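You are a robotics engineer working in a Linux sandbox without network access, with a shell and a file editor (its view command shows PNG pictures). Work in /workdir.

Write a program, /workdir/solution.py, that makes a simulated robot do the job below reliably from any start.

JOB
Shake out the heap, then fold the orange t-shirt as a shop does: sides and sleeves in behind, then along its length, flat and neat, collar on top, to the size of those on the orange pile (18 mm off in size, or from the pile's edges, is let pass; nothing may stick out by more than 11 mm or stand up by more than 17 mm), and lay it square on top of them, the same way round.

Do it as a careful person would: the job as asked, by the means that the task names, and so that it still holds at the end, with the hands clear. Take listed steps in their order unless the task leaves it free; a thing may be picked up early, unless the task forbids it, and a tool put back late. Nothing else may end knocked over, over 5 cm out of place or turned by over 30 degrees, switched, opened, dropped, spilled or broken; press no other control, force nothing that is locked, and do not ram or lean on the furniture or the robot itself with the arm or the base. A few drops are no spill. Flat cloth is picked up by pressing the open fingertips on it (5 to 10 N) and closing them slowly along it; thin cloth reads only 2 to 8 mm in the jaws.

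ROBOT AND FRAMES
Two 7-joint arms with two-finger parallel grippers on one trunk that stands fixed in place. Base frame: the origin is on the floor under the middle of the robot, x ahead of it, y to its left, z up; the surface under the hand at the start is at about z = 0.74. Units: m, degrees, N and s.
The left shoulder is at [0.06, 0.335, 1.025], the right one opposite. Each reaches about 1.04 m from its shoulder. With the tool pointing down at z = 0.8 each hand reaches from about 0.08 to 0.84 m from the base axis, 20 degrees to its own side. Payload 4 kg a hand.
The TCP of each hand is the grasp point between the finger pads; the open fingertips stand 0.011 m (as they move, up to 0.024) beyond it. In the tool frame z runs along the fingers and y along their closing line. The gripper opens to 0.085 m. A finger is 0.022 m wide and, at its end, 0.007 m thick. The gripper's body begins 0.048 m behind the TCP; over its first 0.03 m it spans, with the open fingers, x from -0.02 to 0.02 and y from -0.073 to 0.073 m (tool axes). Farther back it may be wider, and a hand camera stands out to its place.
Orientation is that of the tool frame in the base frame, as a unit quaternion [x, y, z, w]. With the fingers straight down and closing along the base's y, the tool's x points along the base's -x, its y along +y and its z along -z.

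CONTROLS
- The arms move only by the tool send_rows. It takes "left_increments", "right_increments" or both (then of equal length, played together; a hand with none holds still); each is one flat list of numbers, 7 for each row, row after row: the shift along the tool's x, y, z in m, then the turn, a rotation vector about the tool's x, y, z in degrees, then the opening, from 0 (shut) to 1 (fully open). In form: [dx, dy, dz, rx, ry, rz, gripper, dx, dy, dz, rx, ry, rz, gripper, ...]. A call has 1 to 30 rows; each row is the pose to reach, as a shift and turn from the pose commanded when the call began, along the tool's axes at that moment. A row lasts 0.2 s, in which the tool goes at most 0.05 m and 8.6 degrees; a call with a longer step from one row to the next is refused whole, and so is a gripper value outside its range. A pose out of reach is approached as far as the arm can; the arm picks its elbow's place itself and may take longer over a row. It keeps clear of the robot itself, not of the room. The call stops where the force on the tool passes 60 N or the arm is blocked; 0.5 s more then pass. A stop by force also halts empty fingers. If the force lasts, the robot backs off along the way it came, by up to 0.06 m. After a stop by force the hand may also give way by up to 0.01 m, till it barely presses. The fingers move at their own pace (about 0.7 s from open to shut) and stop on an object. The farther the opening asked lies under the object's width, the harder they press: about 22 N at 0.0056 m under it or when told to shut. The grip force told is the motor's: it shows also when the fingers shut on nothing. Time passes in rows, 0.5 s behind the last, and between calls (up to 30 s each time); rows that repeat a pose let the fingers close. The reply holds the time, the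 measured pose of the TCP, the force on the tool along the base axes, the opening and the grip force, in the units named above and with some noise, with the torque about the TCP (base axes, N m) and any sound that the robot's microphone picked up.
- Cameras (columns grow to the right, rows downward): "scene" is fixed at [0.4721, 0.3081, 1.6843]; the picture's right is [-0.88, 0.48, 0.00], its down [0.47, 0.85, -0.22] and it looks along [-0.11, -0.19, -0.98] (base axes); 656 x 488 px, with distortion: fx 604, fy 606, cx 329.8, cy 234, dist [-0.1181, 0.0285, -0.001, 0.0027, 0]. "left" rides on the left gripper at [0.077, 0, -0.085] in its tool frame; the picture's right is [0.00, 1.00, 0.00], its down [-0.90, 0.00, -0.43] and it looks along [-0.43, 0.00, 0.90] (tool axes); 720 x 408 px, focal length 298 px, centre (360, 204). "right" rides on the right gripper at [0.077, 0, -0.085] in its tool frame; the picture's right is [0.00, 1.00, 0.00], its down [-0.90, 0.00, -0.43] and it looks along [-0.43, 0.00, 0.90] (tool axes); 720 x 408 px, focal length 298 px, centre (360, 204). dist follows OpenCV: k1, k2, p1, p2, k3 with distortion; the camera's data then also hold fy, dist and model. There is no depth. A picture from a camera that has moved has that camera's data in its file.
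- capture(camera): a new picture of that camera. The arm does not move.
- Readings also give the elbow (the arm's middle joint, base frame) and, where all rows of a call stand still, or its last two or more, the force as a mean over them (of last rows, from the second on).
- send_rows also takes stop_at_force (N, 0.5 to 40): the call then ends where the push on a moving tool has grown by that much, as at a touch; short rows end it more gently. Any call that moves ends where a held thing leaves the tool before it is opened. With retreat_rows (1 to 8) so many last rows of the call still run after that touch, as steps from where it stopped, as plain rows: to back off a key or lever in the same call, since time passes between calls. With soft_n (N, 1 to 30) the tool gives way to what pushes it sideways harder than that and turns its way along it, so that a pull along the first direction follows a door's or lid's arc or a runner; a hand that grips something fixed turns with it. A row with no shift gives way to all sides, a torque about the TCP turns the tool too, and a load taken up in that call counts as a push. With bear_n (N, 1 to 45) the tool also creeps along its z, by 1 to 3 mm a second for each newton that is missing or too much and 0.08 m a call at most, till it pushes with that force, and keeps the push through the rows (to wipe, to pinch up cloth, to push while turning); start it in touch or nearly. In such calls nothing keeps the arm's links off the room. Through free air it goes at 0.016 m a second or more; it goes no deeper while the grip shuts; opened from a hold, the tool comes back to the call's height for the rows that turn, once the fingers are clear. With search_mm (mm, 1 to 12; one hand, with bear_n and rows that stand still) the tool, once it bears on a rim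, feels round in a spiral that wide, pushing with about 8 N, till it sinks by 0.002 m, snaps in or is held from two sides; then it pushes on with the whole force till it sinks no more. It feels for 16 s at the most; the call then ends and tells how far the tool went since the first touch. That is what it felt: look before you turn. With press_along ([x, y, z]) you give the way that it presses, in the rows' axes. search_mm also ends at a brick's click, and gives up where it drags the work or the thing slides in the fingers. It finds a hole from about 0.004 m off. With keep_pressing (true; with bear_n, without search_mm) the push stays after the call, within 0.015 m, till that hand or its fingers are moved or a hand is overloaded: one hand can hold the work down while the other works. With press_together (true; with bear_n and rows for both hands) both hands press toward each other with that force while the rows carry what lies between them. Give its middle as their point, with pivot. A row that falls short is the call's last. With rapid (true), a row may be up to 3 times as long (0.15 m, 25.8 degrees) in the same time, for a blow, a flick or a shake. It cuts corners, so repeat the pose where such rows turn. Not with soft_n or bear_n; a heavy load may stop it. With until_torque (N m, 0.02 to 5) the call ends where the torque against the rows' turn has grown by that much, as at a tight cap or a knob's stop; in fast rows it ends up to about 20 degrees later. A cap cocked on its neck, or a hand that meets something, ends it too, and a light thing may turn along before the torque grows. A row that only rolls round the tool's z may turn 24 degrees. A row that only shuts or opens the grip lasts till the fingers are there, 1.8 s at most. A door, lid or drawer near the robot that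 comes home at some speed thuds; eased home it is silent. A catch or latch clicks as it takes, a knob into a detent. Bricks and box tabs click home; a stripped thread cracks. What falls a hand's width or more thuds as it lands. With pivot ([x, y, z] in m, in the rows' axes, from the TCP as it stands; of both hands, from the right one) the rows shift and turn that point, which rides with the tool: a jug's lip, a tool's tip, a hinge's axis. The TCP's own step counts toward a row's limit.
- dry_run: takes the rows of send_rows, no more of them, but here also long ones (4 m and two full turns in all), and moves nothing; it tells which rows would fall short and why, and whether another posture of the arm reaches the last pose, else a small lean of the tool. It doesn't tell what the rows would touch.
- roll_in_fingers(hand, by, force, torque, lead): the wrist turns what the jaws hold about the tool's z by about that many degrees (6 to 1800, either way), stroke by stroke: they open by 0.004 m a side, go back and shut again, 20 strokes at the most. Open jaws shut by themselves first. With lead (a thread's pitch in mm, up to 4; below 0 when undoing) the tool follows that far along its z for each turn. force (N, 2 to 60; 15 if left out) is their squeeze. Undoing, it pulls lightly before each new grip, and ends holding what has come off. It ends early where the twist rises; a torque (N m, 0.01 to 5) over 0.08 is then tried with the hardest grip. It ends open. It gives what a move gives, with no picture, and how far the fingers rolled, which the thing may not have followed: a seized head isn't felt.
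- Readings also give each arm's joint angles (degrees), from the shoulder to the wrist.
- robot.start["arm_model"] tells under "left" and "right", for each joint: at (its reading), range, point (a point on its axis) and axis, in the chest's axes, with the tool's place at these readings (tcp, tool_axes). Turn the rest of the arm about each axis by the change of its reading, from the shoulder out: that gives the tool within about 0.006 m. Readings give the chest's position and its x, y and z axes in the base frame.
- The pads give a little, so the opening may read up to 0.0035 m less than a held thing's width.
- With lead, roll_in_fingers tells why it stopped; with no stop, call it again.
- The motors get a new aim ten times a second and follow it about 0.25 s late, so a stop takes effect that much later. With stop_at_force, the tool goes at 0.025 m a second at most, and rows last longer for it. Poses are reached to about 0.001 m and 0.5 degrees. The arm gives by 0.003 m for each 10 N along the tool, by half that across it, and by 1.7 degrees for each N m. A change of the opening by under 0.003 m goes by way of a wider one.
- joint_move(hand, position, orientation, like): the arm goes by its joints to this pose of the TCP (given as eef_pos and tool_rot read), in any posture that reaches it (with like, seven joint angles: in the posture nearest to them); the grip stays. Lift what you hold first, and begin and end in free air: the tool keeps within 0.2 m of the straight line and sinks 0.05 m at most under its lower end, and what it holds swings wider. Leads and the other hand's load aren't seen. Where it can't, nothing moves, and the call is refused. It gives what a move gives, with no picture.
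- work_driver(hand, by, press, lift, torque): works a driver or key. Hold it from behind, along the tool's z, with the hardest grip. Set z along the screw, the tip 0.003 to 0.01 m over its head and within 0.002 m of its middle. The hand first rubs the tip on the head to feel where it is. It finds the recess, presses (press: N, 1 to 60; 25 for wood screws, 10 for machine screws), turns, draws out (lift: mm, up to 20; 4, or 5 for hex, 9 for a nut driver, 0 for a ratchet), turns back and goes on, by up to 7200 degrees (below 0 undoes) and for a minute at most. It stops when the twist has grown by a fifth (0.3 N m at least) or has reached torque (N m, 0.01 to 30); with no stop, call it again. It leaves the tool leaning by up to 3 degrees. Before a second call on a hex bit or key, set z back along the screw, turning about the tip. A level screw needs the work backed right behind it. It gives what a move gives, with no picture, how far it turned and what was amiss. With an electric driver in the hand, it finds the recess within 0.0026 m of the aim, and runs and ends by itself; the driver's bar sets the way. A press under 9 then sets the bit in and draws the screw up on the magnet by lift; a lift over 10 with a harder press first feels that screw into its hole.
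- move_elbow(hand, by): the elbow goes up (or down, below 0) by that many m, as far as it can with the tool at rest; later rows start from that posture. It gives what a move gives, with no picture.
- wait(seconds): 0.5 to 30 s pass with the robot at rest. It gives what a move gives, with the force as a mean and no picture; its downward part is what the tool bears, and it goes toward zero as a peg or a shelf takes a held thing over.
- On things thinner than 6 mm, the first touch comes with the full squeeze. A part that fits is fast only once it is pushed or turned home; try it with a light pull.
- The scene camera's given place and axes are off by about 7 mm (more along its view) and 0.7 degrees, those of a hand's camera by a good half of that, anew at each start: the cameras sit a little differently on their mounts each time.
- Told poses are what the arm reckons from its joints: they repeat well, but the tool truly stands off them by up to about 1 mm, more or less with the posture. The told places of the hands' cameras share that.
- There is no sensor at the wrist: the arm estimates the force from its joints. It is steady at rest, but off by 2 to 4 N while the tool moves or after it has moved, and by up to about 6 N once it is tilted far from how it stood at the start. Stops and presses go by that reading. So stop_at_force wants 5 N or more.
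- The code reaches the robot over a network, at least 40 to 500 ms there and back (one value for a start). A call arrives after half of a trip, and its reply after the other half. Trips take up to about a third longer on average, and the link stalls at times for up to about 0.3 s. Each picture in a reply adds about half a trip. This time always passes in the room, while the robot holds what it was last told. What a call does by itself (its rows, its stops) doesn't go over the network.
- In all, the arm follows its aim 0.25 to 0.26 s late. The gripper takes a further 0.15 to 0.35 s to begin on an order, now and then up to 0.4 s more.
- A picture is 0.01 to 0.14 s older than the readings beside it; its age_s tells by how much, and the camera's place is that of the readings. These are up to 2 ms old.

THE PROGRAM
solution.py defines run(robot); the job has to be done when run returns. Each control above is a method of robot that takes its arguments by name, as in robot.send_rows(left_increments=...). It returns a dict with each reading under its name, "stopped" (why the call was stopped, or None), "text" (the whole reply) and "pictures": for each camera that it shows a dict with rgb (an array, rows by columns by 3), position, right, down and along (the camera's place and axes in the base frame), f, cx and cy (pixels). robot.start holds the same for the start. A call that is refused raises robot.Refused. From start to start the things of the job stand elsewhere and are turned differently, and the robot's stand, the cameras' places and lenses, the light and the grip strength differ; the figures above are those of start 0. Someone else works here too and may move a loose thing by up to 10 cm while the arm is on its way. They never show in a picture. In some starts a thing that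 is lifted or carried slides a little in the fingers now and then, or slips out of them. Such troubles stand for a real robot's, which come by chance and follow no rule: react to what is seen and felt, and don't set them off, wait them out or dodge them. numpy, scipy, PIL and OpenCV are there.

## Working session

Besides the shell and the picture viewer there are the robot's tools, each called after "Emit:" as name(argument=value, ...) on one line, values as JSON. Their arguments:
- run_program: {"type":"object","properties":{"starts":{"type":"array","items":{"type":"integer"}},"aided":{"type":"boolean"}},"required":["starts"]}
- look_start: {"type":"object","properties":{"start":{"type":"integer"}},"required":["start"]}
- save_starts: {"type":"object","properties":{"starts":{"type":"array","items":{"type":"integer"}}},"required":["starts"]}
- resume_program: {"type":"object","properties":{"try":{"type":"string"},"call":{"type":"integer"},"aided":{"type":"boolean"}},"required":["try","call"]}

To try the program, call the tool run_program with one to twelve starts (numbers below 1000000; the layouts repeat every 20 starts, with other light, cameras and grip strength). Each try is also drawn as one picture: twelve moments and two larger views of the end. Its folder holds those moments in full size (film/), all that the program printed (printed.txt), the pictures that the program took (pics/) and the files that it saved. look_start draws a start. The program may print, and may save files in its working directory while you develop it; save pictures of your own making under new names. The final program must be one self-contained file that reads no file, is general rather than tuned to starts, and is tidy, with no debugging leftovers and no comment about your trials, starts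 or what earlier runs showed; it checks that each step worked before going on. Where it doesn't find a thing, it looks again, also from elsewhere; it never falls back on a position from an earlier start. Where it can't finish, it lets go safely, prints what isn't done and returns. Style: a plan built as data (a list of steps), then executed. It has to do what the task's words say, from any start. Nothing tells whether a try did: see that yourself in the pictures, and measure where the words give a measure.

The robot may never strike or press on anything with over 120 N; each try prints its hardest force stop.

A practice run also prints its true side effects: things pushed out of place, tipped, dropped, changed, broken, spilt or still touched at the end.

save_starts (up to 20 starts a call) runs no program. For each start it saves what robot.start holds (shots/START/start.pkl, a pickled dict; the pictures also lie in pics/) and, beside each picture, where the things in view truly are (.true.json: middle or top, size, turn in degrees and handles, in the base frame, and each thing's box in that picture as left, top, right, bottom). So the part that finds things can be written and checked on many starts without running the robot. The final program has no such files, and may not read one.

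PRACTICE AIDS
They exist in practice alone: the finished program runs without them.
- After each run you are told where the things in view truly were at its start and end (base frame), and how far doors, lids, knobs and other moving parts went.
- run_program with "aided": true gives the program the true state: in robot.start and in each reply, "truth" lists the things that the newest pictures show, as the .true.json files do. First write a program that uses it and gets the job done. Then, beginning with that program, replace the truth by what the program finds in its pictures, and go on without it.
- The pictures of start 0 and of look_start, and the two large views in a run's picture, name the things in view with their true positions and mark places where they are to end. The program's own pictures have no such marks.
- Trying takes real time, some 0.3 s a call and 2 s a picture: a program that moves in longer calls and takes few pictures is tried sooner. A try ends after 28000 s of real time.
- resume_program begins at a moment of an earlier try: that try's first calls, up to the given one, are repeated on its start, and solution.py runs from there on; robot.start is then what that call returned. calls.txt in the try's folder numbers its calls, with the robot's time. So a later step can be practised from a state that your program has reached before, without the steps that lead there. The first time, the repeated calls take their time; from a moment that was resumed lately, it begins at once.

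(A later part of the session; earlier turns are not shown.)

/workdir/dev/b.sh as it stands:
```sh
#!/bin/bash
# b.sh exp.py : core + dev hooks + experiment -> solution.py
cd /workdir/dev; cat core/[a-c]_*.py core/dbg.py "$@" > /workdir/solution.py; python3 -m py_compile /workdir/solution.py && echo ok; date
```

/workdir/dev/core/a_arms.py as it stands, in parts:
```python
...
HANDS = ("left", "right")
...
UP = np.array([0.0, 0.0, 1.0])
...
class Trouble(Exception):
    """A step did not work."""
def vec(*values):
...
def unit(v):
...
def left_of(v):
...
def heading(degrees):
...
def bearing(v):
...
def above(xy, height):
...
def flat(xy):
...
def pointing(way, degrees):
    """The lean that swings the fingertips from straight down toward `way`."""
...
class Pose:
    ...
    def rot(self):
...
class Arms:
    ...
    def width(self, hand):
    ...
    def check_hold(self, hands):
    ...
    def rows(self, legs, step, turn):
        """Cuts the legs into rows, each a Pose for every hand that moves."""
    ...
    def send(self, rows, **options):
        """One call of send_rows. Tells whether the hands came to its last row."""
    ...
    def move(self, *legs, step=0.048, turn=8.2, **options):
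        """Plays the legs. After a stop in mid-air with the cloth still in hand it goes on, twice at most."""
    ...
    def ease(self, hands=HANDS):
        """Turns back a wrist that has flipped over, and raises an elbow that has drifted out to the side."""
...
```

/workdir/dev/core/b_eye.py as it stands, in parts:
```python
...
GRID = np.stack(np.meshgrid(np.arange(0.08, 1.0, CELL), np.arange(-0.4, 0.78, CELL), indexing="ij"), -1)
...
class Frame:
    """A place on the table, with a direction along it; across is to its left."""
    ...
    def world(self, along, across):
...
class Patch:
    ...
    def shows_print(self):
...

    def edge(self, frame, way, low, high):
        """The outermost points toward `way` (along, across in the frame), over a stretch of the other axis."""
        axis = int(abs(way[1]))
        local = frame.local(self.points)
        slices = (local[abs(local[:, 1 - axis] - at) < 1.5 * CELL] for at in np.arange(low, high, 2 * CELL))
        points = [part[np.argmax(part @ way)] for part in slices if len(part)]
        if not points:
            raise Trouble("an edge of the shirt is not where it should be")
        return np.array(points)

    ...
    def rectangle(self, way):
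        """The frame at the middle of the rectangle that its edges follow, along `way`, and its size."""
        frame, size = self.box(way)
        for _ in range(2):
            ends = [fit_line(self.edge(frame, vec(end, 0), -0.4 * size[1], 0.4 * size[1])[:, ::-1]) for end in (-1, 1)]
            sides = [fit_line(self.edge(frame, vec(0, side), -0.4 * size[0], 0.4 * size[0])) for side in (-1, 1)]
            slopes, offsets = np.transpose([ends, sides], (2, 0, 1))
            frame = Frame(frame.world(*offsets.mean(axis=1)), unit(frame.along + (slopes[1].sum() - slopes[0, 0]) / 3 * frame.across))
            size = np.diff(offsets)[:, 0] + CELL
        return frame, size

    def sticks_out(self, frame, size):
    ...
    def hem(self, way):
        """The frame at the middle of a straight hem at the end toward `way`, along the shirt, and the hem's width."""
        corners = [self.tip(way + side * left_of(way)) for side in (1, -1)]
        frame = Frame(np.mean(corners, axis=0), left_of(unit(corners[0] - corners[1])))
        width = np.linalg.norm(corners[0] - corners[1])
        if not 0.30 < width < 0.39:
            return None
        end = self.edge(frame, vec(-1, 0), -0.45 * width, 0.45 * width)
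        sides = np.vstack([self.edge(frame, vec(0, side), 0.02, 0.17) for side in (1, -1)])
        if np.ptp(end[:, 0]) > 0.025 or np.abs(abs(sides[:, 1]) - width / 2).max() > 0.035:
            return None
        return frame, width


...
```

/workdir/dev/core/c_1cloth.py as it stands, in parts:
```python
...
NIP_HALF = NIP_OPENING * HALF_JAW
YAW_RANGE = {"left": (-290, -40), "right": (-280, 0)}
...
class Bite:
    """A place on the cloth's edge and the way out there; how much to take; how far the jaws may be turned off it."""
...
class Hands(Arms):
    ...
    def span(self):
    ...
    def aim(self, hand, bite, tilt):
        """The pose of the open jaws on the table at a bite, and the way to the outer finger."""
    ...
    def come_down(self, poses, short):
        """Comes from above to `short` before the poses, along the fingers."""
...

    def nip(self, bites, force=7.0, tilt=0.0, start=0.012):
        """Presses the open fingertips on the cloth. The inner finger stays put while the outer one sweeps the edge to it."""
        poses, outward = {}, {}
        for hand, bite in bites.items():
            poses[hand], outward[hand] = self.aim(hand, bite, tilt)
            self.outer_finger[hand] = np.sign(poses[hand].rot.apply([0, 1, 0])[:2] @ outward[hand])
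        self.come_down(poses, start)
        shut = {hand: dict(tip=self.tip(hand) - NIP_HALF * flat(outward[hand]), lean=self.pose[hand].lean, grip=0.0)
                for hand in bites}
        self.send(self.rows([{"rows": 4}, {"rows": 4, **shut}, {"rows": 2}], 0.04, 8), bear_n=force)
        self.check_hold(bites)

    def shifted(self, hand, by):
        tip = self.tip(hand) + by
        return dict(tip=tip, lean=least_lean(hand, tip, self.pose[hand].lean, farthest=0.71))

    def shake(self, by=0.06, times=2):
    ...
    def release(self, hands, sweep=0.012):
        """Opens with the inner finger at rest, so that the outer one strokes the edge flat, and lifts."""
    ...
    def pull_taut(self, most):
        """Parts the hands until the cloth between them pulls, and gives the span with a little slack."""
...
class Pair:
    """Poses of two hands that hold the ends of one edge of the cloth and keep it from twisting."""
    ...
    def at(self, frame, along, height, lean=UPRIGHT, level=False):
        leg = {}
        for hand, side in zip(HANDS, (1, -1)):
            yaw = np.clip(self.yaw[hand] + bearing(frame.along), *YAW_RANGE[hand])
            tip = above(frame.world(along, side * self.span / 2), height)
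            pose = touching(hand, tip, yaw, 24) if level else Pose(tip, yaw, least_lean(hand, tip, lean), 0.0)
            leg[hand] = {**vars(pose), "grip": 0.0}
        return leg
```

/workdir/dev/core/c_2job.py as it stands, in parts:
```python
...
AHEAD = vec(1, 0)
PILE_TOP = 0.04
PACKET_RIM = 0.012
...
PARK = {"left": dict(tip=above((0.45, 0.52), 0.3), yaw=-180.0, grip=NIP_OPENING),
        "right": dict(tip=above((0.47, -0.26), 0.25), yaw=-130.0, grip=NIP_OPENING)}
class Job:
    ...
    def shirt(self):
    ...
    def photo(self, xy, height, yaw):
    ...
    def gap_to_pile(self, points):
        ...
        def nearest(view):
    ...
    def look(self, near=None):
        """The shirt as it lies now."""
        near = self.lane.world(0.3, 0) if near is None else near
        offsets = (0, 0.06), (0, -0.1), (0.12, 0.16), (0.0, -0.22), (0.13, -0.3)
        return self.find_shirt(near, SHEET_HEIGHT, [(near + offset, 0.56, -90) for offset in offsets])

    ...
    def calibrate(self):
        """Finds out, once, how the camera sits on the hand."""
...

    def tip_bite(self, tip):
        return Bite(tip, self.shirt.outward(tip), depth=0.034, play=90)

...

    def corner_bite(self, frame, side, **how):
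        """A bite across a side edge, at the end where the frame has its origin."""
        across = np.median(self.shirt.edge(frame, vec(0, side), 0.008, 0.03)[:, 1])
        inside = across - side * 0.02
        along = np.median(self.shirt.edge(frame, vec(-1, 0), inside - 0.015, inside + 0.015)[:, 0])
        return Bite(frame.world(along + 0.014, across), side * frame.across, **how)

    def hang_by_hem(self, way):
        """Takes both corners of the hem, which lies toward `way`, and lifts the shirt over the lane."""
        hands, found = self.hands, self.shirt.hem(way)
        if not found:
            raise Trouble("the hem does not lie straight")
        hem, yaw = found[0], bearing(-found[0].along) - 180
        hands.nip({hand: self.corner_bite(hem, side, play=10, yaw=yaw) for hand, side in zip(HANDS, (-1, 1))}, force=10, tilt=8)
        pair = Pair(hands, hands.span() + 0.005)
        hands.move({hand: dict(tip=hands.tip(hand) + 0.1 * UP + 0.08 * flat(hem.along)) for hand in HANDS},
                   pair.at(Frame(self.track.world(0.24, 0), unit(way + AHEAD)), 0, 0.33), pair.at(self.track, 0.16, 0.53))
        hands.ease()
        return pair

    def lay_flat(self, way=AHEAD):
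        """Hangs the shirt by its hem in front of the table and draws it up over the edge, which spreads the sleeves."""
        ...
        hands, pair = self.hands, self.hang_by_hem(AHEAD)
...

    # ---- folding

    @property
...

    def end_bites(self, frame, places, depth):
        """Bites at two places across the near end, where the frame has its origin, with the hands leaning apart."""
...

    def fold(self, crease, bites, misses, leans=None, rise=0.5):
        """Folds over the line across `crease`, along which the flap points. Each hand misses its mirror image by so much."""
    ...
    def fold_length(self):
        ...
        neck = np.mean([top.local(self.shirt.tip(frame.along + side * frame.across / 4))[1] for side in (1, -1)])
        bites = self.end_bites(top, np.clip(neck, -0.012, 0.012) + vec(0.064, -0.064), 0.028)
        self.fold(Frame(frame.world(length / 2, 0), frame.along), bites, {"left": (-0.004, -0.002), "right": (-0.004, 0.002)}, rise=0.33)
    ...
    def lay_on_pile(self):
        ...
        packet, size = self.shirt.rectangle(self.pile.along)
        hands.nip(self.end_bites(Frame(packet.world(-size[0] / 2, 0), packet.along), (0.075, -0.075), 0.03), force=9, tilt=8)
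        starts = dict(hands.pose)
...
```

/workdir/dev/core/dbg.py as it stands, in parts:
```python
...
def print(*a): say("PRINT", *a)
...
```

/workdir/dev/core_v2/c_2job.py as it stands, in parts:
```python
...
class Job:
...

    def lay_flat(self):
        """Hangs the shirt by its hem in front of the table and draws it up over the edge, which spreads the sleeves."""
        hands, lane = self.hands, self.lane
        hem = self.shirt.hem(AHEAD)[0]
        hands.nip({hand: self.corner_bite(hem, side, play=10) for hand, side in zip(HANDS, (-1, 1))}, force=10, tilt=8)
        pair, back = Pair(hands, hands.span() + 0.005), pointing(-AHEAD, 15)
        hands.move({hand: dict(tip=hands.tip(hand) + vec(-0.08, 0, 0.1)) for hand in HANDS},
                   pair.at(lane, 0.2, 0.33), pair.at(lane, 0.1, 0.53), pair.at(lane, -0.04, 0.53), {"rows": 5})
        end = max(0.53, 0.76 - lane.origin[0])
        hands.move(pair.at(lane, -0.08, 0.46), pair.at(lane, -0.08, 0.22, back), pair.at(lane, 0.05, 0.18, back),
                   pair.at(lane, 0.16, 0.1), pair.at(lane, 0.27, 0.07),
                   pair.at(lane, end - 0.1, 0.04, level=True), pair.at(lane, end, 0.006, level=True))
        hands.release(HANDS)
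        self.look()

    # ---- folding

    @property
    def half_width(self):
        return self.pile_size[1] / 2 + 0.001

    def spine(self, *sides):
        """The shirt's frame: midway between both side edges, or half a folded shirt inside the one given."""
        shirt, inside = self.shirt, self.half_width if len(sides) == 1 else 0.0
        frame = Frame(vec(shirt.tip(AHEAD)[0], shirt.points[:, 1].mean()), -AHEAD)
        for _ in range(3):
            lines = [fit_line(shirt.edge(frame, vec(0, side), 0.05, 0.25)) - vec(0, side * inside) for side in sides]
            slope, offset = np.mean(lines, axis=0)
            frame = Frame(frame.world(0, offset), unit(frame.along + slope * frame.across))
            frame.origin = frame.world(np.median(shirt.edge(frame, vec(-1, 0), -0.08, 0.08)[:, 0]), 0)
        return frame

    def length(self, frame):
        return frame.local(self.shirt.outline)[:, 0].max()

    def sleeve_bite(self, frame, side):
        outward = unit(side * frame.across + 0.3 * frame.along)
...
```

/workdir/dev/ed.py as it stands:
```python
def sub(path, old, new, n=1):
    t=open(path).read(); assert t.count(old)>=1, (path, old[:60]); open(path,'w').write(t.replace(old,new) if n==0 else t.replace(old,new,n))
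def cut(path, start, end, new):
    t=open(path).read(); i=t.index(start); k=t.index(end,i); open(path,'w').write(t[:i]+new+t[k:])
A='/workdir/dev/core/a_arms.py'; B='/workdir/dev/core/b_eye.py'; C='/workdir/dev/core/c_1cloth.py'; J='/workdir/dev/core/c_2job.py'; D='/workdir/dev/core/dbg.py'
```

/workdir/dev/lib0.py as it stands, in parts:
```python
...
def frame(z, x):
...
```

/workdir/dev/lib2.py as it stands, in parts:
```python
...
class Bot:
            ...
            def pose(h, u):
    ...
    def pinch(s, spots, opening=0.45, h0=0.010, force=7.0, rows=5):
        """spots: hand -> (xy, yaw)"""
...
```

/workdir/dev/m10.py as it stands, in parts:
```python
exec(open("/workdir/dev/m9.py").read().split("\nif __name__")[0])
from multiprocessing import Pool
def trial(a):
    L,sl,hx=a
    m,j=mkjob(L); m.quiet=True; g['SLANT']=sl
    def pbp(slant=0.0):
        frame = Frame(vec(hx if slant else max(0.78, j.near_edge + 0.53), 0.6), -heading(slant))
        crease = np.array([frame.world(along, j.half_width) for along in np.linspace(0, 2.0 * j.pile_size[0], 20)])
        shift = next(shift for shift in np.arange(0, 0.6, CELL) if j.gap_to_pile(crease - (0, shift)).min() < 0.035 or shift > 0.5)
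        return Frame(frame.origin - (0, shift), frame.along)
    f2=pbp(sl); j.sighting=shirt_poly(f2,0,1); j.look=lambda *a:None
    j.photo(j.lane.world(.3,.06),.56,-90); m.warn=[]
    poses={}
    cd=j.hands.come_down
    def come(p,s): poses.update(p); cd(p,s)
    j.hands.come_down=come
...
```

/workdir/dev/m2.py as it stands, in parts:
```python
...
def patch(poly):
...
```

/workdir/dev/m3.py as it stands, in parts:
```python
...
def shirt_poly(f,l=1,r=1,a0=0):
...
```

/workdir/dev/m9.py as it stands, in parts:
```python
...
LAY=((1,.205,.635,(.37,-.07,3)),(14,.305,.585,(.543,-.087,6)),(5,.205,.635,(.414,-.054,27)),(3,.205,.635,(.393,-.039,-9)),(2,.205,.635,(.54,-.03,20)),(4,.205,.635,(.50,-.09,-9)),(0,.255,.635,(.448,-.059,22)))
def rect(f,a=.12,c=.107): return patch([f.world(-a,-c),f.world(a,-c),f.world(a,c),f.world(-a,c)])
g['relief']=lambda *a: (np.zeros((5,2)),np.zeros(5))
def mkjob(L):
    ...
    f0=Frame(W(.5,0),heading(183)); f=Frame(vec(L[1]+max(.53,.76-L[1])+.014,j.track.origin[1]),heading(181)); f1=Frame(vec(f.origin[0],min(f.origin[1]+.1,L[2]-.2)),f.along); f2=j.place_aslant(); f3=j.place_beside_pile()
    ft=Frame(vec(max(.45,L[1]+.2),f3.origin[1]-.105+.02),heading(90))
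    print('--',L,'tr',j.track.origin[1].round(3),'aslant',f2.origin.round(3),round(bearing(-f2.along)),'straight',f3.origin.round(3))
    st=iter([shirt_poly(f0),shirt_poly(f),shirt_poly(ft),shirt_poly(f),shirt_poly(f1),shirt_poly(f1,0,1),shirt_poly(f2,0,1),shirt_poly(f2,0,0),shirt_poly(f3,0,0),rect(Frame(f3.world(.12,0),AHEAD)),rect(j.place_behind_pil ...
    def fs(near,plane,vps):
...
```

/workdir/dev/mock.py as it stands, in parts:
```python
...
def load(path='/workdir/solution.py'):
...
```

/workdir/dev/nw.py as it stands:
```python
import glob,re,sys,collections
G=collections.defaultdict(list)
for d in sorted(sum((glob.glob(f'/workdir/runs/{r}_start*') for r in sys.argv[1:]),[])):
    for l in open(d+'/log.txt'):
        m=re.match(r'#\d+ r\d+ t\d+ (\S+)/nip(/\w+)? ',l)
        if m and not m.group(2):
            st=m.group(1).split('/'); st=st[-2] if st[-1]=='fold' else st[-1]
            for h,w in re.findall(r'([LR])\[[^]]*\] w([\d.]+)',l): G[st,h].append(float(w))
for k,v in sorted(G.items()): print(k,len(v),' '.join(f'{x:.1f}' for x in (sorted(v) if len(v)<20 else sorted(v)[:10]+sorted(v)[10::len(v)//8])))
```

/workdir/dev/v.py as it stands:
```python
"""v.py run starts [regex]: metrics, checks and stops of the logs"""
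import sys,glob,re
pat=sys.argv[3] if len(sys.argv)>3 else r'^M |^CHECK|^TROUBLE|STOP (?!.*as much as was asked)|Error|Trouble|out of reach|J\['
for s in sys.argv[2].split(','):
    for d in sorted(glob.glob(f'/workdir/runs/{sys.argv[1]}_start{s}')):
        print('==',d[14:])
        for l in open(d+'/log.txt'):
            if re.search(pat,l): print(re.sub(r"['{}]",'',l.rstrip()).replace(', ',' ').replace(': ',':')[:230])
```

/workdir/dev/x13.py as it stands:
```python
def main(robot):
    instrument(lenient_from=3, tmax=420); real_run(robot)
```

```bash
cd /workdir/dev && python3 - <<'E'
import pickle,glob
for s in (21,34,37):
    f=sorted(glob.glob(f'/workdir/runs/051_start{s}/cap*'))[-1]; t=pickle.load(open(f,'rb'))['truth']
    for x in t:
        if 'orange' in x['name']: print(s,{k:v for k,v in x.items() if k!='box'})
E
python3 v.py 051 21,34,37 '^M (fold_length|slide_b|lay_on|heights)'; python3 nw.py 051 | cut -c1-200 | tail -15
```

```text
21 {'name': 'orange t-shirt', 'centre': [0.389, -0.077, 0.792], 'corners': [[0.279, 0.009, 0.793], [0.304, -0.196, 0.788], [0.53, -0.17, 0.784], [0.513, 0.044, 0.786]], 'top_z': 0.814, 'own_corners': [[0.517, 0.001, 0.793], [0.518, -0.109, 0.791], [0.351, -0.058, 0.79], [0.311, 0.009, 0.791]], 'lies_open': 0.3, 'neck': [0.506, -0.06, 0.787]}
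21 {'name': 'folded orange t-shirt', 'centre': [0.396, -0.075, 0.771], 'size': [0.215, 0.244, 0.021], 'yaw': -79.0, 'tilt': 0, 'foot_top_z': [0.761, 0.781]}
21 {'name': 'folded orange t-shirt', 'centre': [0.407, -0.063, 0.75], 'size': [0.215, 0.244, 0.021], 'yaw': -81.0, 'tilt': 0, 'foot_top_z': [0.738, 0.762]}
34 {'name': 'orange t-shirt', 'centre': [0.532, -0.086, 0.792], 'corners': [[0.422, 0.009, 0.796], [0.439, -0.201, 0.792], [0.682, -0.177, 0.781], [0.655, 0.035, 0.783]], 'top_z': 0.817, 'own_corners': [[0.666, -0.03, 0.795], [0.67, -0.139, 0.792], [0.522, -0.056, 0.799], [0.482, -0.096, 0.787]], 'lies_open': 0.31, 'neck': [0.644, -0.072, 0.788]}
34 {'name': 'folded orange t-shirt', 'centre': [0.543, -0.087, 0.771], 'size': [0.215, 0.244, 0.021], 'yaw': -84.0, 'tilt': 0, 'foot_top_z': [0.761, 0.781]}
34 {'name': 'folded orange t-shirt', 'centre': [0.555, -0.078, 0.75], 'size': [0.215, 0.244, 0.021], 'yaw': -86.0, 'tilt': 0, 'foot_top_z': [0.738, 0.762]}
37 {'name': 'orange t-shirt', 'centre': [0.403, -0.056, 0.792], 'corners': [[0.291, -0.147, 0.794], [0.524, -0.18, 0.784], [0.561, 0.028, 0.784], [0.32, 0.054, 0.808]], 'top_z': 0.814, 'own_corners': [[0.556, -0.028, 0.79], [0.523, -0.146, 0.795], [0.391, -0.036, 0.796], [0.346, -0.08, 0.793]], 'lies_open': 0.3, 'neck': [0.513, -0.044, 0.788]}
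37 {'name': 'folded orange t-shirt', 'centre': [0.417, -0.062, 0.771], 'size': [0.215, 0.244, 0.021], 'yaw': -96.0, 'tilt': 0, 'foot_top_z': [0.761, 0.781]}
37 {'name': 'folded orange t-shirt', 'centre': [0.427, -0.065, 0.75], 'size': [0.215, 0.244, 0.021], 'yaw': -99.0, 'tilt': 0, 'foot_top_z': [0.738, 0.762]}
== 051_start21
M fold_length size:[230 218] box:[241 221] out:7 off:[39 231] turn:-10.3 let:[-62 7] pile:[233 210]
M heights [11 23 32 38 39] at [-87 84]
M slide_behind size:[233 217] box:[244 221] out:5 off:[5 1] turn:-0.0 let:[-64 4] pile:[231 208]
M lay_on_pile size:[236 216] box:[245 219] out:7 off:[6 -2] turn:-1.3 let:[-69 2] pile:[231 209]
M heights [11 22 29 31 32] at [-79 -40]
M heights [11 22 28 31 31] at [-71 40]
== 051_start34
M fold_length size:[241 217] box:[248 224] out:5 off:[-80 260] turn:-3.9 let:[-66 14] pile:[238 214]
M heights [16 28 36 40 41] at [-91 -89]
M slide_behind size:[242 215] box:[248 221] out:3 off:[5 3] turn:0.9 let:[-58 14] pile:[235 212]
M lay_on_pile size:[245 220] box:[249 224] out:2 off:[4 -1] turn:-0.6 let:[-73 8] pile:[234 212]
M heights [15 26 33 40 41] at [-108 -101]
M heights [15 26 33 40 41] at [-62 19]
== 051_start37
M fold_length size:[238 211] box:[251 215] out:11 off:[-68 305] turn:7.5 let:[-78 25] pile:[237 214]
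M heights [8 22 31 35 36] at [-91 81]
M slide_behind size:[240 210] box:[251 217] out:9 off:[7 4] turn:0.7 let:[-75 24] pile:[229 207]
M lay_on_pile size:[240 210] box:[248 215] out:5 off:[2 4] turn:-0.9 let:[-82 16] pile:[229 207]
M heights [5 19 25 29 29] at [-64 31]
M heights [8 21 26 28 29] at [-33 0]
('fold_left', 'L') 5 2.5 2.9 3.2 3.6 4.3
('fold_left', 'R') 5 3.5 3.6 3.6 3.6 3.6
('fold_length', 'L') 6 0.0 0.8 2.3 2.4 2.5 4.0
('fold_length', 'R') 6 2.0 3.2 3.6 3.6 3.6 3.9
('fold_right', 'L') 5 2.4 3.2 3.6 3.6 4.0
('fold_right', 'R') 5 2.9 3.2 3.9 3.9 4.0
('hang_by_hem', 'L') 30 2.6 2.6 2.8 2.9 3.1 3.2 3.2 3.4 3.4 3.5 3.5 3.6 3.6 3.8 4.0 4.5 5.3
('hang_by_hem', 'R') 30 2.7 2.8 2.8 2.8 2.9 3.0 3.1 3.1 3.1 3.2 3.2 3.5 3.6 3.8 4.0 4.4 4.8
('lay_on_pile', 'L') 4 7.2 7.6 8.1 8.5
('lay_on_pile', 'R') 4 7.6 7.7 8.1 8.5
('shake_out', 'L') 42 2.3 2.5 2.8 3.1 3.1 3.1 3.2 3.2 3.4 3.4 3.5 3.6 3.8 4.0 4.3 4.4 4.9
('spread', 'L') 59 2.3 2.3 2.3 2.4 2.4 2.4 2.8 2.8 2.8 2.8 2.8 3.0 3.1 3.6 3.9 4.1 4.5
('spread', 'R') 59 0.0 2.0 2.0 2.4 2.5 2.5 2.7 2.8 2.8 2.8 2.8 3.1 3.2 3.5 3.6 4.0 4.3
```

```bash
cd /workdir/dev && rm -rf core_v3 && cp -r core core_v3 && python3 - <<'E'
from ed import *
# --- corner test
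sub(B,'''    def edge(self, frame, way, low, high):''','''    def is_corner(self, tip):
        """Whether two long straight edges meet at this point of the outline, as they do at the hem but not at a sleeve."""
        outline = np.roll(self.outline, -np.argmin(np.linalg.norm(self.outline - tip, axis=1)), axis=0) - tip
        arms = [arm[:np.argmax(np.linalg.norm(arm, axis=1) > 0.18) + 1] for arm in (outline, outline[::-1])]
        return all(abs(arm @ left_of(unit(arm[-1]))).max() < 0.0215 for arm in arms)

    def edge(self, frame, way, low, high):''')
# --- nip retry
cut(C,'    def nip(self, bites','    def shifted(','''    def pinch(self, bites, force, tilt):
        """Presses the open fingertips on the cloth. The inner finger stays put while the outer one sweeps the edge to it."""
        poses, outward = {}, {}
        for hand, bite in bites.items():
            poses[hand], outward[hand] = self.aim(hand, bite, tilt)
            self.outer_finger[hand] = np.sign(poses[hand].rot.apply([0, 1, 0])[:2] @ outward[hand])
        self.come_down(poses, 0.012)
        shut = {hand: dict(tip=self.tip(hand) - NIP_HALF * flat(outward[hand]), lean=self.pose[hand].lean, grip=0.0)
                for hand in bites}
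        self.send(self.rows([{"rows": 4}, {"rows": 4, **shut}, {"rows": 2}], 0.04, 8), bear_n=force)

    def nip(self, bites, force=7.0, tilt=0.0):
        """Takes the bites. A hand that gets too little cloth to hold tries again, farther in."""
        self.pinch(bites, force, tilt)
        for deeper in 0.005, 0.01:
            thin = {hand: replace(bite, depth=bite.depth + deeper) for hand, bite in bites.items() if self.width(hand) < 0.0018}
            if thin:
                self.release(thin)
                self.pinch(thin, 10, tilt)
        self.check_hold(bites)

''')
sub(C,"yaw = np.clip(self.yaw[hand] + bearing(frame.along), *YAW_RANGE[hand])","yaw = np.clip(self.yaw[hand] + bearing(frame.along), -250, -110)")
# --- looks
sub(J,"[(near + offset, 0.56, -90) for offset in offsets])","[(np.minimum(near + offset, 0.64), 0.56, -90) for offset in offsets])")
# --- shake out
cut(J,'    def tip_bite(self, tip):','    def corner_bite(','''    def tip_bite(self, tip, **how):
        return Bite(tip, self.shirt.outward(tip), depth=0.034, play=90, **how)

    def free_tip(self, way):
        """The shirt's outermost point toward `way` that a hand can take without touching the pile."""
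        free = self.shirt.outline[self.gap_to_pile(self.shirt.outline) > 0.04]
        if not len(free):
            raise Trouble("no end of the shirt is free")
        return free[np.argmax(free @ way)]

    def first_bite(self, end):
        """One of the shirt's ends; close by the pile, its left one; on the pile, its middle."""
        if self.sighting:
            outline = self.shirt.outline
            for tip in self.shirt.ends()[end], *outline[np.argsort(-outline[:, 1])]:
                if tip[1] > -0.08 and self.gap_to_pile(tip) > 0.055:
                    return self.tip_bite(tip)
        if not self.pile_is_covered:
            raise Trouble("no end of the shirt is free")
        return Bite(self.pile.origin, self.pile.along, NIP_HALF, 30, yaw=-90, height=PILE_TOP + PACKET_RIM)

    def draw_out(self):
        """Shakes the shirt out from the left hand and lays it down in a line, toward the right."""
        hands, lane = self.hands, self.lane
        hands.move({**PARK, "left": dict(tip=hands.tip("left") + (0.25 if self.pile_is_covered else 0.1) * UP)},
                   {"left": dict(tip=above(lane.world(0.4, 0.1), 0.58), yaw=-180.0)})
        self.pile_is_covered = False
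        hands.shake(0.07)
        hands.move({"left": dict(tip=above(lane.world(0.44, 0.19), 0.49))},
                   {"left": dict(tip=above(lane.world(0.15, -0.2), 0.03))})
        hands.release(["left"])

    def lay_toward_robot(self):
        """Shakes the shirt out between both hands and lays it down with the held edge nearest."""
        hands, lane = self.hands, self.lane
        pair = Pair(hands, hands.span() - 0.005)
        hands.move({hand: dict(tip=hands.tip(hand) + 0.12 * UP) for hand in HANDS}, pair.at(lane, 0.36, 0.5))
        hands.ease()
        pair.span = min(hands.pull_taut(min(pair.span + 0.12, 0.58)), self.lane_width - 0.04)
        hands.move(pair.at(lane, 0.36, 0.5))
        hands.shake()
        hands.move(pair.at(lane, 0.53, 0.46), {"rows": 2}, pair.at(lane, 0.53, 0.42), pair.at(lane, 0.17, 0.06),
                   pair.at(lane, 0.08, 0.012))
        hands.release(HANDS)

    def better_bites(self):
        """What hung lowest takes the place of the nearer end; if that is the hem, the sleeve beside it that of the other."""
        ends, new = {side: self.free_tip(vec(-0.5, side)) for side in (1, -1)}, self.shirt.tip(AHEAD)
        side = min(ends, key=lambda side: np.linalg.norm(new - ends[side]))
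        if self.shirt.is_corner(new):
            side, new = -side, self.shirt.tip(vec(1, -side))
        if np.linalg.norm(new - ends[side]) < 0.08:
            raise Trouble("no sleeve shows")
        ends[side] = new
        return {"left": self.tip_bite(ends[1]), "right": self.tip_bite(ends[-1])}

    def spread(self, bites):
        """Hangs the shirt from two bites, then from better ones, until it hangs by its sleeves and lands with a straight hem."""
        for _ in range(5):
            self.hands.nip(bites)
            self.lay_toward_robot()
            if self.look().hem(AHEAD):
                return self.calibrate()
            bites = self.better_bites()

    def shake_out(self):
        """Ends with the shirt spread out and its hem farthest."""
        for end in 0, 1, 1, 0, 1:
            self.hands.nip({"left": self.first_bite(end)})
            self.draw_out()
            right, left = self.look().ends()
            if np.linalg.norm(left - right) > 0.445:
                return self.spread({"left": self.tip_bite(left), "right": self.tip_bite(right)})

''')
cut(J,'    def hang_by_hem(self, way):','    # ---- folding','''    def lay_flat(self):
        """Hangs the shirt by its hem in front of the table and draws it up over the edge, which spreads the sleeves."""
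        hands, track, hem, back = self.hands, self.track, self.shirt.hem(AHEAD), pointing(-AHEAD, 15)
        if not hem:
            raise Trouble("the hem does not lie straight")
        hands.nip({hand: self.corner_bite(hem, side, play=10, yaw=bearing(-hem.along) - 180) for hand, side in zip(HANDS, (-1, 1))},
                  force=10, tilt=8)
        pair, end = Pair(hands, hands.span() + 0.005), max(0.53, 0.76 - self.near_edge)
        hands.move({hand: dict(tip=hands.tip(hand) + 0.1 * UP + 0.08 * flat(hem.along)) for hand in HANDS},
                   pair.at(track, 0.24, 0.33), pair.at(track, 0.16, 0.53))
        hands.ease()
        hands.move(pair.at(track, -0.04, 0.53), {"rows": 5})
        hands.move(pair.at(track, -0.08, 0.46), pair.at(track, -0.08, 0.22, back), pair.at(track, 0.05, 0.18, back),
                   pair.at(track, 0.16, 0.1), pair.at(track, 0.27, 0.07),
                   pair.at(track, end - 0.1, 0.04, level=True), pair.at(track, end, 0.006, level=True))
        hands.release(HANDS)
        self.look()

    def turn_face_down(self):
        """Swaps the sleeves between the hands: a quarter turn in the air, down toward the pile, and a quarter turn again."""
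        if not self.shirt.shows_print():
            return
        hands = self.hands
        hands.nip({hand: self.tip_bite(self.free_tip(vec(-0.6, side))) for hand, side in zip(HANDS, (1, -1))})
        pair = Pair(hands, min(hands.span(), 0.4))
        left, right = self.left_border - 0.2, GRID[self.gap_to_pile(GRID) < 0, 1].max() + 0.09
        stations = (left, 35, 0.48), (left + 0.04, 75, 0.4), (right + 0.12, 95, 0.1), (right, 95, 0.012)
        hands.move({hand: dict(tip=hands.tip(hand) + 0.12 * UP) for hand in HANDS},
                   *(pair.at(Frame(vec(self.near_edge + 0.28, y), heading(turn)), 0, height) for y, turn, height in stations))
        hands.release(HANDS)
        self.look()
        self.spread({"left": self.tip_bite(self.free_tip(vec(1, -0.6)), yaw=-270),
                     "right": self.tip_bite(self.free_tip(vec(-1, -0.6)), yaw=-250, lean=(0, 30))})
        self.lay_flat()

''')
sub(B,'along the shirt, and the hem\'s width."""','along the shirt."""')
sub(B,"        return frame, width\n","        return frame\n")
# --- end bites: both cameras outward
cut(J,'    def end_bites(','    def fold(self','''    def end_bites(self, frame, places, depth, stances):
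        """Bites at two places across the near end, where the frame has its origin. A stance is a hand's yaw and its lean to the left."""
        bites = {}
        for hand, at, (yaw, lean) in zip(HANDS, sorted(places, reverse=True), stances):
            along = np.median(self.shirt.edge(frame, vec(-1, 0), at - 0.01, at + 0.01)[:, 0])
            bites[hand] = Bite(frame.world(along, at), -frame.along, depth, 25, (0, lean), yaw)
        return bites

''')
sub(J,"vec(0.064, -0.064), 0.028)","vec(0.064, -0.064), 0.028, ((-90, -12), (-270, 12)))")
sub(J,"(0.075, -0.075), 0.03), force=9, tilt=8)","(0.075, -0.075), 0.03, ((-90, -27), (-90, 15))), force=9, tilt=8)")
E
python3 - <<'E'
t=open('/workdir/dev/m9.py').read()
t=t.replace("ft=Frame(vec(max(.45,L[1]+.2),f3.origin[1]-.105+.02),heading(90))","ry=GRID[j.gap_to_pile(GRID)<0,1].max()+.09; ft=Frame(vec(L[1]+.28,ry+.42),heading(-85))")
t=t.replace("shirt_poly(ft),shirt_poly(f),","narrow(ft),shirt_poly(f0),shirt_poly(f),")
t=t.replace("g['relief']","def narrow(f): return patch([f.world(a,c) for a,c in ((0,.17),(.3,.17),(.43,.205),(.45,.1),(.45,-.1),(.43,-.205),(.3,-.17),(0,-.17))])\ng['relief']")
open('/workdir/dev/m9.py','w').write(t)
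E
sh b.sh x13.py; time python3 m9.py 2>&1 | cut -c1-220
```

```text
ok
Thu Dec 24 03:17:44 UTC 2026
-- (1, 0.205, 0.635, (0.37, -0.07, 3)) tr 0.289 aslant [0.87  0.402] 40 straight [0.78 0.19]
call 7 lay_flat {'left j2': (-4.243,)}
call 68 come_down/pinch/nip {'arms': (0.037, 'wrist', 'wrist')}
call 87 slip_off/lay_on_pile {'arms': (0.042, 'wrist', 'cam'), 'left j3': (-71.007,)}
call 88 photo/is_on_pile {'left j5': (-161.036,)}
285.39999999999975
-- (14, 0.305, 0.585, (0.543, -0.087, 6)) tr 0.269 aslant [0.87  0.402] 34 straight [0.835 0.178]
call 8 lay_flat {'left j2': (-19.655,)}
call 11 photo/look/lay_flat {'right wall': (-0.395,)}
turn it face down TROUBLE the right hand cannot reach [0.78 0.37 1.14]
call 21 come_down/pinch/nip {'arms': (0.026, 'fore', 'fore')}
fold in the left side and sleeve TROUBLE the right hand cannot touch the table at [0.47 0.5 ]
fold the shirt along its length TROUBLE the right hand cannot reach [0.82 0.31 0.76]
191.29999999999995
call 1 photo {'left j2': (-0.161,), 'left j6': (114.27,)}
-- (5, 0.205, 0.635, (0.414, -0.054, 27)) tr 0.335 aslant [0.87  0.402] 40 straight [0.78 0.25]
call 11 photo/look/lay_flat {'right wall': (-0.391,)}
call 87 slip_off/lay_on_pile {'left j3': (70.401,)}
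call 88 photo/is_on_pile {'left j7': (-176.03,)}
294.7999999999999
-- (3, 0.205, 0.635, (0.393, -0.039, -9)) tr 0.335 aslant [0.87  0.402] 40 straight [0.78  0.228]
call 7 lay_flat {'left j2': (-1.71,)}
call 11 photo/look/lay_flat {'right wall': (-0.39,)}
call 56 come_down/pinch/nip {'arms': (0.042, 'upper', 'fore')}
287.5999999999999
-- (2, 0.205, 0.635, (0.54, -0.03, 20)) tr 0.333 aslant [0.87 0.44] 31 straight [0.78  0.266]
call 7 lay_flat {'left j2': (-2.152,)}
call 11 photo/look/lay_flat {'right wall': (-0.388,)}
call 56 come_down/pinch/nip {'arms': (0.008, 'upper', 'fore')}
292.2
-- (4, 0.205, 0.635, (0.5, -0.09, -9)) tr 0.283 aslant [0.87  0.414] 40 straight [0.78  0.182]
call 7 lay_flat {'left j2': (-4.739,)}
call 56 come_down/pinch/nip {'arms': (0.042, 'upper', 'fore')}
call 68 come_down/pinch/nip {'arms': (0.039, 'wrist', 'wrist')}
286.9999999999999
-- (0, 0.255, 0.635, (0.448, -0.059, 22)) tr 0.327 aslant [0.87  0.402] 40 straight [0.785 0.238]
call 8 lay_flat {'left j2': (-21.909,)}
call 11 photo/look/lay_flat {'right wall': (-0.388,)}
turn it face down TROUBLE the right hand cannot reach [0.73 0.42 1.14]
fold in the left side and sleeve TROUBLE the right hand cannot touch the table at [0.42 0.56]
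fold the shirt along its length TROUBLE the right hand cannot reach [0.77 0.37 0.76]
call 50 come_down/pinch/nip {'arms': (0.023, 'upper', 'fore')}
call 54 slip_off/lay_on_pile {'right j3': (-82.981,)}
202.69999999999993
real	0m35.271s
user	0m34.863s
sys	0m0.299s
```

```bash
cd /workdir/dev && python3 - <<'E'
from ed import *
sub(J,"min(hands.span(), 0.4))","min(hands.span(), 0.38))")
sub(J,"stations = (left, 35, 0.48), (left + 0.04, 75, 0.4), (right + 0.12, 95, 0.1), (right, 95, 0.012)","stations = (left, 30, 0.48), (left - 0.03, 60, 0.33), (right + 0.1, 90, 0.1), (right, 95, 0.012)")
sub(J,"Frame(vec(self.near_edge + 0.28, y), heading(turn))","Frame(vec(max(0.48, self.near_edge + 0.24), y), heading(turn))")
t=open('m9.py').read()
t=t.replace("vec(L[1]+.28,ry+.42)","vec(max(.48,L[1]+.24),ry+.42)").replace("(.43,.205)","(.43,.195)").replace("(.43,-.205)","(.43,-.195)")
open('m9.py','w').write(t)
open('m8.py','w').write('''exec(open("/workdir/dev/m9.py").read().split("\\nif __name__")[0])
for L in LAY:
    print('--',L); m,j=mkjob(L); W=j.lane.world
    def look(*a):
        j.photo(W(.3,.06),.56,-90); j.sighting=patch([W(.44,.17),W(.45,-.17),W(.1,-.17),W(.1,.17)]); return j.sighting
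    j.look=look; look()
    for tip,out in ((W(.25,-.12),vec(0,-1)),(W(.08,-.25),vec(0,-1)),(W(.45,.2),unit(vec(1,1)))):
        j.hands.nip({'left':Bite(tip,out,.034,90)}); j.draw_out(); look()
    for l,r in ((W(.45,.2),W(.15,-.2)),(W(.5,.22),W(.13,-.22)),(W(.08,.25),W(.42,-.08)),(W(.42,.08),W(.08,-.25)),(W(.08,.2),W(.56,-.14)),(W(.3,.1),W(.08,-.2))):
        try: j.hands.nip({'left':Bite(l,unit(l-r),.034,90),'right':Bite(r,unit(r-l),.034,90)})
        except Trouble as e: print(e); continue
        j.lay_toward_robot(); look()
    print('t',m.t)
''')
E
sh b.sh x13.py; (python3 m9.py 2>&1 | grep -v "j2'" | cut -c1-220 > /workdir/tmp/o9.txt &) ; python3 m8.py 2>&1 | cut -c1-200; sleep 10; cat /workdir/tmp/o9.txt
```

```text
ok
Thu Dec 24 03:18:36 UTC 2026
-- (1, 0.205, 0.635, (0.37, -0.07, 3))
call 13 draw_out {'left j2': (-0.058,)}
t 242.70000000000005
-- (14, 0.305, 0.585, (0.543, -0.087, 6))
t 242.0
-- (5, 0.205, 0.635, (0.414, -0.054, 27))
call 1 photo {'left j2': (-0.161,), 'left j6': (114.27,)}
t 244.40000000000003
-- (3, 0.205, 0.635, (0.393, -0.039, -9))
call 13 draw_out {'left j2': (-0.708,)}
t 245.90000000000003
-- (2, 0.205, 0.635, (0.54, -0.03, 20))
call 13 draw_out {'left j2': (-0.587,)}
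t 242.90000000000003
-- (4, 0.205, 0.635, (0.5, -0.09, -9))
call 13 draw_out {'left j2': (-0.454,)}
t 242.50000000000006
-- (0, 0.255, 0.635, (0.448, -0.059, 22))
t 242.40000000000006
```

```bash
sleep 20; cat /workdir/tmp/o9.txt; cd /workdir/dev; grep -n "arms\|def " mock.py | head -50
```

```text
-- (1, 0.205, 0.635, (0.37, -0.07, 3)) tr 0.289 aslant [0.87  0.402] 40 straight [0.78 0.19]
call 68 come_down/pinch/nip {'arms': (0.037, 'wrist', 'wrist')}
call 87 slip_off/lay_on_pile {'arms': (0.042, 'wrist', 'cam'), 'left j3': (-70.837,)}
call 88 photo/is_on_pile {'left j5': (-160.759,)}
285.19999999999976
-- (14, 0.305, 0.585, (0.543, -0.087, 6)) tr 0.269 aslant [0.87  0.402] 34 straight [0.835 0.178]
call 11 photo/look/lay_flat {'right wall': (-0.395,)}
call 56 come_down/pinch/nip {'arms': (0.03, 'upper', 'fore')}
278.1999999999999
-- (5, 0.205, 0.635, (0.414, -0.054, 27)) tr 0.335 aslant [0.87  0.402] 40 straight [0.78 0.25]
call 11 photo/look/lay_flat {'right wall': (-0.391,)}
call 86 slip_off/lay_on_pile {'left j3': (70.258,)}
call 87 photo/is_on_pile {'left j7': (-176.153,)}
292.8999999999999
-- (3, 0.205, 0.635, (0.393, -0.039, -9)) tr 0.335 aslant [0.87  0.402] 40 straight [0.78  0.228]
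call 11 photo/look/lay_flat {'right wall': (-0.39,)}
287.19999999999993
-- (2, 0.205, 0.635, (0.54, -0.03, 20)) tr 0.333 aslant [0.87 0.44] 31 straight [0.78  0.266]
call 11 photo/look/lay_flat {'right wall': (-0.388,)}
call 55 come_down/pinch/nip {'arms': (0.008, 'upper', 'fore')}
290.8999999999999
-- (4, 0.205, 0.635, (0.5, -0.09, -9)) tr 0.283 aslant [0.87  0.414] 40 straight [0.78  0.182]
call 56 come_down/pinch/nip {'arms': (0.041, 'upper', 'fore')}
call 68 come_down/pinch/nip {'arms': (0.039, 'wrist', 'wrist')}
call 84 come_down/pinch/nip {'right wall': (-0.387,)}
286.5999999999999
-- (0, 0.255, 0.635, (0.448, -0.059, 22)) tr 0.327 aslant [0.87  0.402] 40 straight [0.785 0.238]
call 11 photo/look/lay_flat {'right wall': (-0.388,)}
289.29999999999984
4:def rodr(a,t):
8:def fk(h,q):
13:def step(h,q,p,R):
23:def segd(a,b,c,d):
25:def caps(h,q):
31:    def __init__(s,n=0,truth=None,q=None):
34:    def reply(s):
39:    def capture(s,camera): return {'pictures':{camera:s.start['pictures'].get(camera) if s.start['pictures'] else None},'truth':s.truth}
40:    def joint_move(s,hand,position,orientation,like):
44:    def move_elbow(s,hand,by):
53:    def wait(s,seconds): return s.reply()
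54:    def send_rows(s,left_increments=None,right_increments=None,rapid=False,**kw):
71:            if d[0]<0.042 and d[0]<w.get('arms',(0,1))[1]: w['arms']=(i,round(float(d[0]),3),d[1],d[2])
77:                seen=s.__dict__.setdefault('seen',{}); w={k:v[1:] for k,v in w.items() if k not in seen or (k=='arms' and v[1]<seen[k][0]-0.005 or k=='arms' and s.n-seen['n']>3)}; seen.update(w)
78:                if 'arms' in w: seen['n']=s.n
81:def load(path='/workdir/solution.py'):
```

```bash
cd /workdir/dev && python3 smoke.py 050_start2 | tail -8; python3 - <<'E'
import pickle,glob,numpy as np
for d in sorted(glob.glob('/workdir/runs/05[01]_start*')):
    first={}; out={}
    for f in sorted(glob.glob(d+'/cap*')):
        c=pickle.load(open(f,'rb')); 
        for x in c['truth'] or []:
            if x['name']=='orange t-shirt' or 'centre' not in x: continue
            k=(x['name'],round(x['centre'][2],2)); p=np.array(x['centre'][:2]); L=first.setdefault(k,[])
            if f.split('cap_')[1][:3] in('001','002','003') or not L: L.append(p); continue
            dd=min(np.linalg.norm(p-q) for q in L)
            if 0.012<dd<0.11 and k not in out: out[k]=(round(float(dd),3),f.split('cap_')[1][:3],round(c['state']['t']))
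    if out: print(d[14:],out)
E
```

```text
STEP slide_aslant call 145 t 314
M slide_aslant {'o': [778, 197], 'b': -0.9, 'L': 479, 'let': 0, 1: [104, 107, 107, 106, 104, 109], -1: [156, 139, 93, 96, 96, 186], 'hem': [13, 0, -9]}
CHECK lies_aslant False 
STEP fold_left call 153 t 332
M fold_left {'o': [792, 256], 'b': 10.9, 'L': 464, 'let': 0, 1: [105, 106, 95, 80, 55, 107], -1: [117, 102, 114, 131, 128, 142], 'hem': [-28, 4, -6]}
CHECK is_strip False 
STEP slide_straight call 161 t 350

050_start3 {('folded orange t-shirt', 0.77): (0.014, '008', 100)}
050_start4 {('shirt tub', 0.78): (0.014, '040', 457)}
050_start6 {('folded orange t-shirt', 0.77): (0.016, '022', 246), ('folded orange t-shirt', 0.75): (0.016, '033', 454)}
```

```bash
cd /workdir/dev && python3 - <<'E'
import pickle,glob,numpy as np
for s,name in (('050_start4','shirt tub'),('050_start3','folded orange t-shirt'),('050_start6','folded orange t-shirt')):
    prev=None
    for f in sorted(glob.glob(f'/workdir/runs/{s}/cap*')):
        c=pickle.load(open(f,'rb')); v=[(x['centre'],x.get('yaw')) for x in c['truth'] or [] if x['name']==name][:1]
        if v and v!=prev: print(s,f.split('cap_')[1][:3],round(c['state']['t']),v); prev=v
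E
grep -n "t4[0-5][0-9] " /workdir/runs/050_start4/log.txt | cut -c1-170 | tail -22
```

```text
050_start4 001 4 [([0.631, -0.356, 0.775], -1.0)]
050_start4 040 457 [([0.632, -0.37, 0.775], 0.0)]
050_start3 001 6 [([0.393, -0.039, 0.771], -99.0)]
050_start3 006 66 [([0.396, -0.046, 0.771], -97.0)]
050_start3 008 100 [([0.399, -0.052, 0.771], -96.0)]
050_start3 016 239 [([0.4, -0.052, 0.771], -96.0)]
050_start6 001 6 [([0.366, -0.069, 0.771], -87.0)]
050_start6 007 77 [([0.37, -0.079, 0.771], -83.0)]
050_start6 022 246 [([0.371, -0.084, 0.771], -81.0)]
050_start6 033 454 [([0.374, -0.09, 0.771], -80.0)]
177:#145 r1801 t401 fold_left_hem/fold/turn_over L[0.787, 0.294, 0.776] w2.9 F1 
178:#146 r1828 t404 fold_left_hem/fold/slip_off L[0.787, 0.254, 0.866] w38.3 F3 
179:#147 r1835 t407 fold_left_hem/look/find_shirt L[0.548, 0.191, 1.204] w85.3 F1 R[0.47, -0.26, 1.012] w38.3 F1 
184:#149 r1843 t412 fold/nip/come_down L[0.361, 0.274, 0.776] w38.0 F0 R[0.345, 0.144, 0.776] w38.3 F1 
185:#150 r1870 t415 fold_length/fold/nip L[0.382, 0.268, 0.767] w2.3 F9 R[0.368, 0.148, 0.769] w4.9 F8 
186:#151 r1917 t420 fold_length/fold/turn_over L[0.751, 0.256, 0.779] w2.3 F1 R[0.749, 0.125, 0.777] w3.2 F1 
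187:#152 r1943 t423 fold_length/fold/slip_off L[0.79, 0.256, 0.869] w38.3 F1 R[0.787, 0.121, 0.866] w38.0 F2 
188:#153 r1949 t427 fold_length/look_closely/find_shirt L[0.627, 0.18, 1.059] w84.7 F2 R[0.472, -0.26, 1.012] w38.0 F1 
192:#155 r1952 t430 check/stands_up/stands_up L[0.62, 0.276, 1.039] w84.7 F2 R[0.47, -0.26, 1.011] w38.0 F2 
194:#157 r1955 t432 check/stands_up/stands_up L[0.672, 0.197, 1.04] w84.7 F0 R[0.47, -0.259, 1.012] w38.0 F1 
198:#159 r1960 t438 slide_behind/find_pile/find_folded L[0.351, -0.025, 1.077] w84.7 F1 R[0.47, -0.261, 1.012] w38.0 F1 
200:#161 r1963 t440 slide_behind/find_pile/find_folded L[0.47, -0.025, 1.08] w84.7 F3 R[0.47, -0.26, 1.012] w38.0 F1 
202:#163 r1972 t445 slide/slide/come_down L[0.659, 0.255, 0.79] w26.1 F2 R[0.653, 0.106, 0.79] w25.5 F2 
203:#164 r2003 t448 slide_behind/slide/slide L[0.669, 0.248, 0.773] w26.1 F5 R[0.66, 0.109, 0.776] w26.1 F3 
204:#165 r2059 t452 slide_behind/slide/slide L[0.67, -0.048, 0.773] w26.1 F3 R[0.653, -0.186, 0.775] w25.5 F2 
205:#166 r2077 t454 slide_behind/slide/slide L[0.67, -0.048, 0.851] w26.1 F1 R[0.653, -0.186, 0.855] w25.5 F2 
206:#167 r2080 t457 slide_behind/look_closely/find_shirt L[0.642, -0.124, 1.051] w85.3 F1 R[0.469, -0.261, 1.011] w38.9 F1 
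208:#169 r2084 t459 slide_behind/look_closely/find_shirt L[0.546, -0.052, 1.061] w85.3 F2 R[0.47, -0.26, 1.011] w38.9 F1 
```

```bash
cd /workdir/dev && python3 - <<'E'
import json,glob,numpy as np
for s in range(20):
    T={}
    for f in glob.glob(f'/workdir/shots/{s}/pics/*scene.true.json')+glob.glob(f'/workdir/shots/{s}/*scene.true.json'):
        J=json.load(open(f)); J=J if isinstance(J,list) else J.get('things',J)
        for x in J: T.setdefault(x['name'],[]).append(x)
    if not T: continue
    p=max(T['folded orange t-shirt'],key=lambda x:x['centre'][2]); a=np.radians(p['yaw']+90); u=np.array([np.cos(a),np.sin(a)]); v=np.array([-u[1],u[0]])
    c=np.array(p['centre'][:2])+u*0.28; P=[c+u*i*.12+v*k*.108 for i in np.linspace(-1,1,9) for k in(-1,1)]
    o=[]
    for n,L in T.items():
        if 'orange' in n: continue
        for x in L:
            if 'size' not in x or 'centre' not in x: continue
            b=np.radians(x.get('yaw',0)); R=np.array([[np.cos(b),np.sin(b)],[-np.sin(b),np.cos(b)]]); g=min((abs(R@(q-x['centre'][:2]))-np.array(x['size'][:2])/2).max() for q in P)
            if g<0.06 and x['centre'][2]<1: o.append((n,round(g*1000),x['centre'],x['size']))
    print(s,p['centre'][:2],p['yaw']+90,'far x',round(max(q[0] for q in P),2),o)
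E
```

```text
0 [0.448, -0.059] 10.0 far x 0.86 []
1 [0.396, -0.075] 11.0 far x 0.81 []
2 [0.383, -0.07] 10.0 far x 0.8 []
3 [0.393, -0.039] -9.0 far x 0.8 []
4 [0.399, -0.079] -8.0 far x 0.81 []
5 [0.434, -0.054] 0.0 far x 0.83 []
6 [0.366, -0.069] 3.0 far x 0.77 []
7 [0.433, -0.058] 5.0 far x 0.84 []
8 [0.435, -0.053] -6.0 far x 0.84 []
9 [0.399, -0.084] 6.0 far x 0.81 []
10 [0.421, -0.026] 20.0 far x 0.83 []
11 [0.429, -0.049] -2.0 far x 0.83 []
12 [0.414, -0.054] 27.0 far x 0.82 []
13 [0.463, -0.072] 17.0 far x 0.88 []
14 [0.543, -0.087] 6.0 far x 0.95 []
15 [0.394, -0.072] 11.0 far x 0.81 []
16 [0.437, -0.046] 13.0 far x 0.85 []
17 [0.418, -0.062] -6.0 far x 0.83 []
18 [0.402, -0.089] 9.0 far x 0.81 []
19 [0.436, -0.069] 10.0 far x 0.85 []
```

```bash
cd /workdir/dev && python3 - <<'E'
import json,glob,numpy as np
for s in (4,3,8,17,11):
    for f in glob.glob(f'/workdir/shots/{s}/pics/*.true.json'):
        J=json.load(open(f)); J=J if isinstance(J,list) else J.get('things',J)
        for x in J:
            if 'tub' in x['name'] : print(s,f[-20:],{k:v for k,v in x.items() if k!='box'})
E
ls /workdir/runs/050_start4 | grep -v cap_ | head; python3 - <<'E'
import pickle,glob
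c=pickle.load(open(glob.glob('/workdir/runs/050_start4/cap_040*')[0],'rb'))
for x in c['truth']: print({k:v for k,v in x.items() if k!='box'})
import cv2
cv2.imwrite('/workdir/tmp/a.jpg',c['pic']['rgb'][...,::-1])
E
```

```text
calls.txt
film
film.png
log.txt
pics
printed.txt
solution.py
{'name': 'orange t-shirt', 'centre': [0.667, -0.106, 0.754], 'corners': [[0.565, -0.207, 0.755], [0.773, -0.224, 0.752], [0.832, -0.017, 0.747], [0.582, -0.005, 0.756]], 'top_z': 0.783, 'own_corners': [[0.841, -0.047, 0.758], [0.778, -0.174, 0.755], [0.651, -0.123, 0.753], [0.58, -0.106, 0.758]], 'lies_open': 0.28, 'neck': [0.771, -0.081, 0.752]}
{'name': 'folded orange t-shirt', 'centre': [0.404, -0.087, 0.771], 'size': [0.215, 0.244, 0.021], 'yaw': -95.0, 'tilt': 0, 'foot_top_z': [0.761, 0.781]}
{'name': 'shirt tub', 'centre': [0.632, -0.37, 0.775], 'size': [0.31, 0.24, 0.07], 'yaw': 0.0, 'tilt': 0, 'foot_top_z': [0.74, 0.81]}
{'name': 'folded orange t-shirt', 'centre': [0.409, -0.083, 0.75], 'size': [0.215, 0.244, 0.021], 'yaw': -100.0, 'tilt': 0, 'foot_top_z': [0.738, 0.762]}
```

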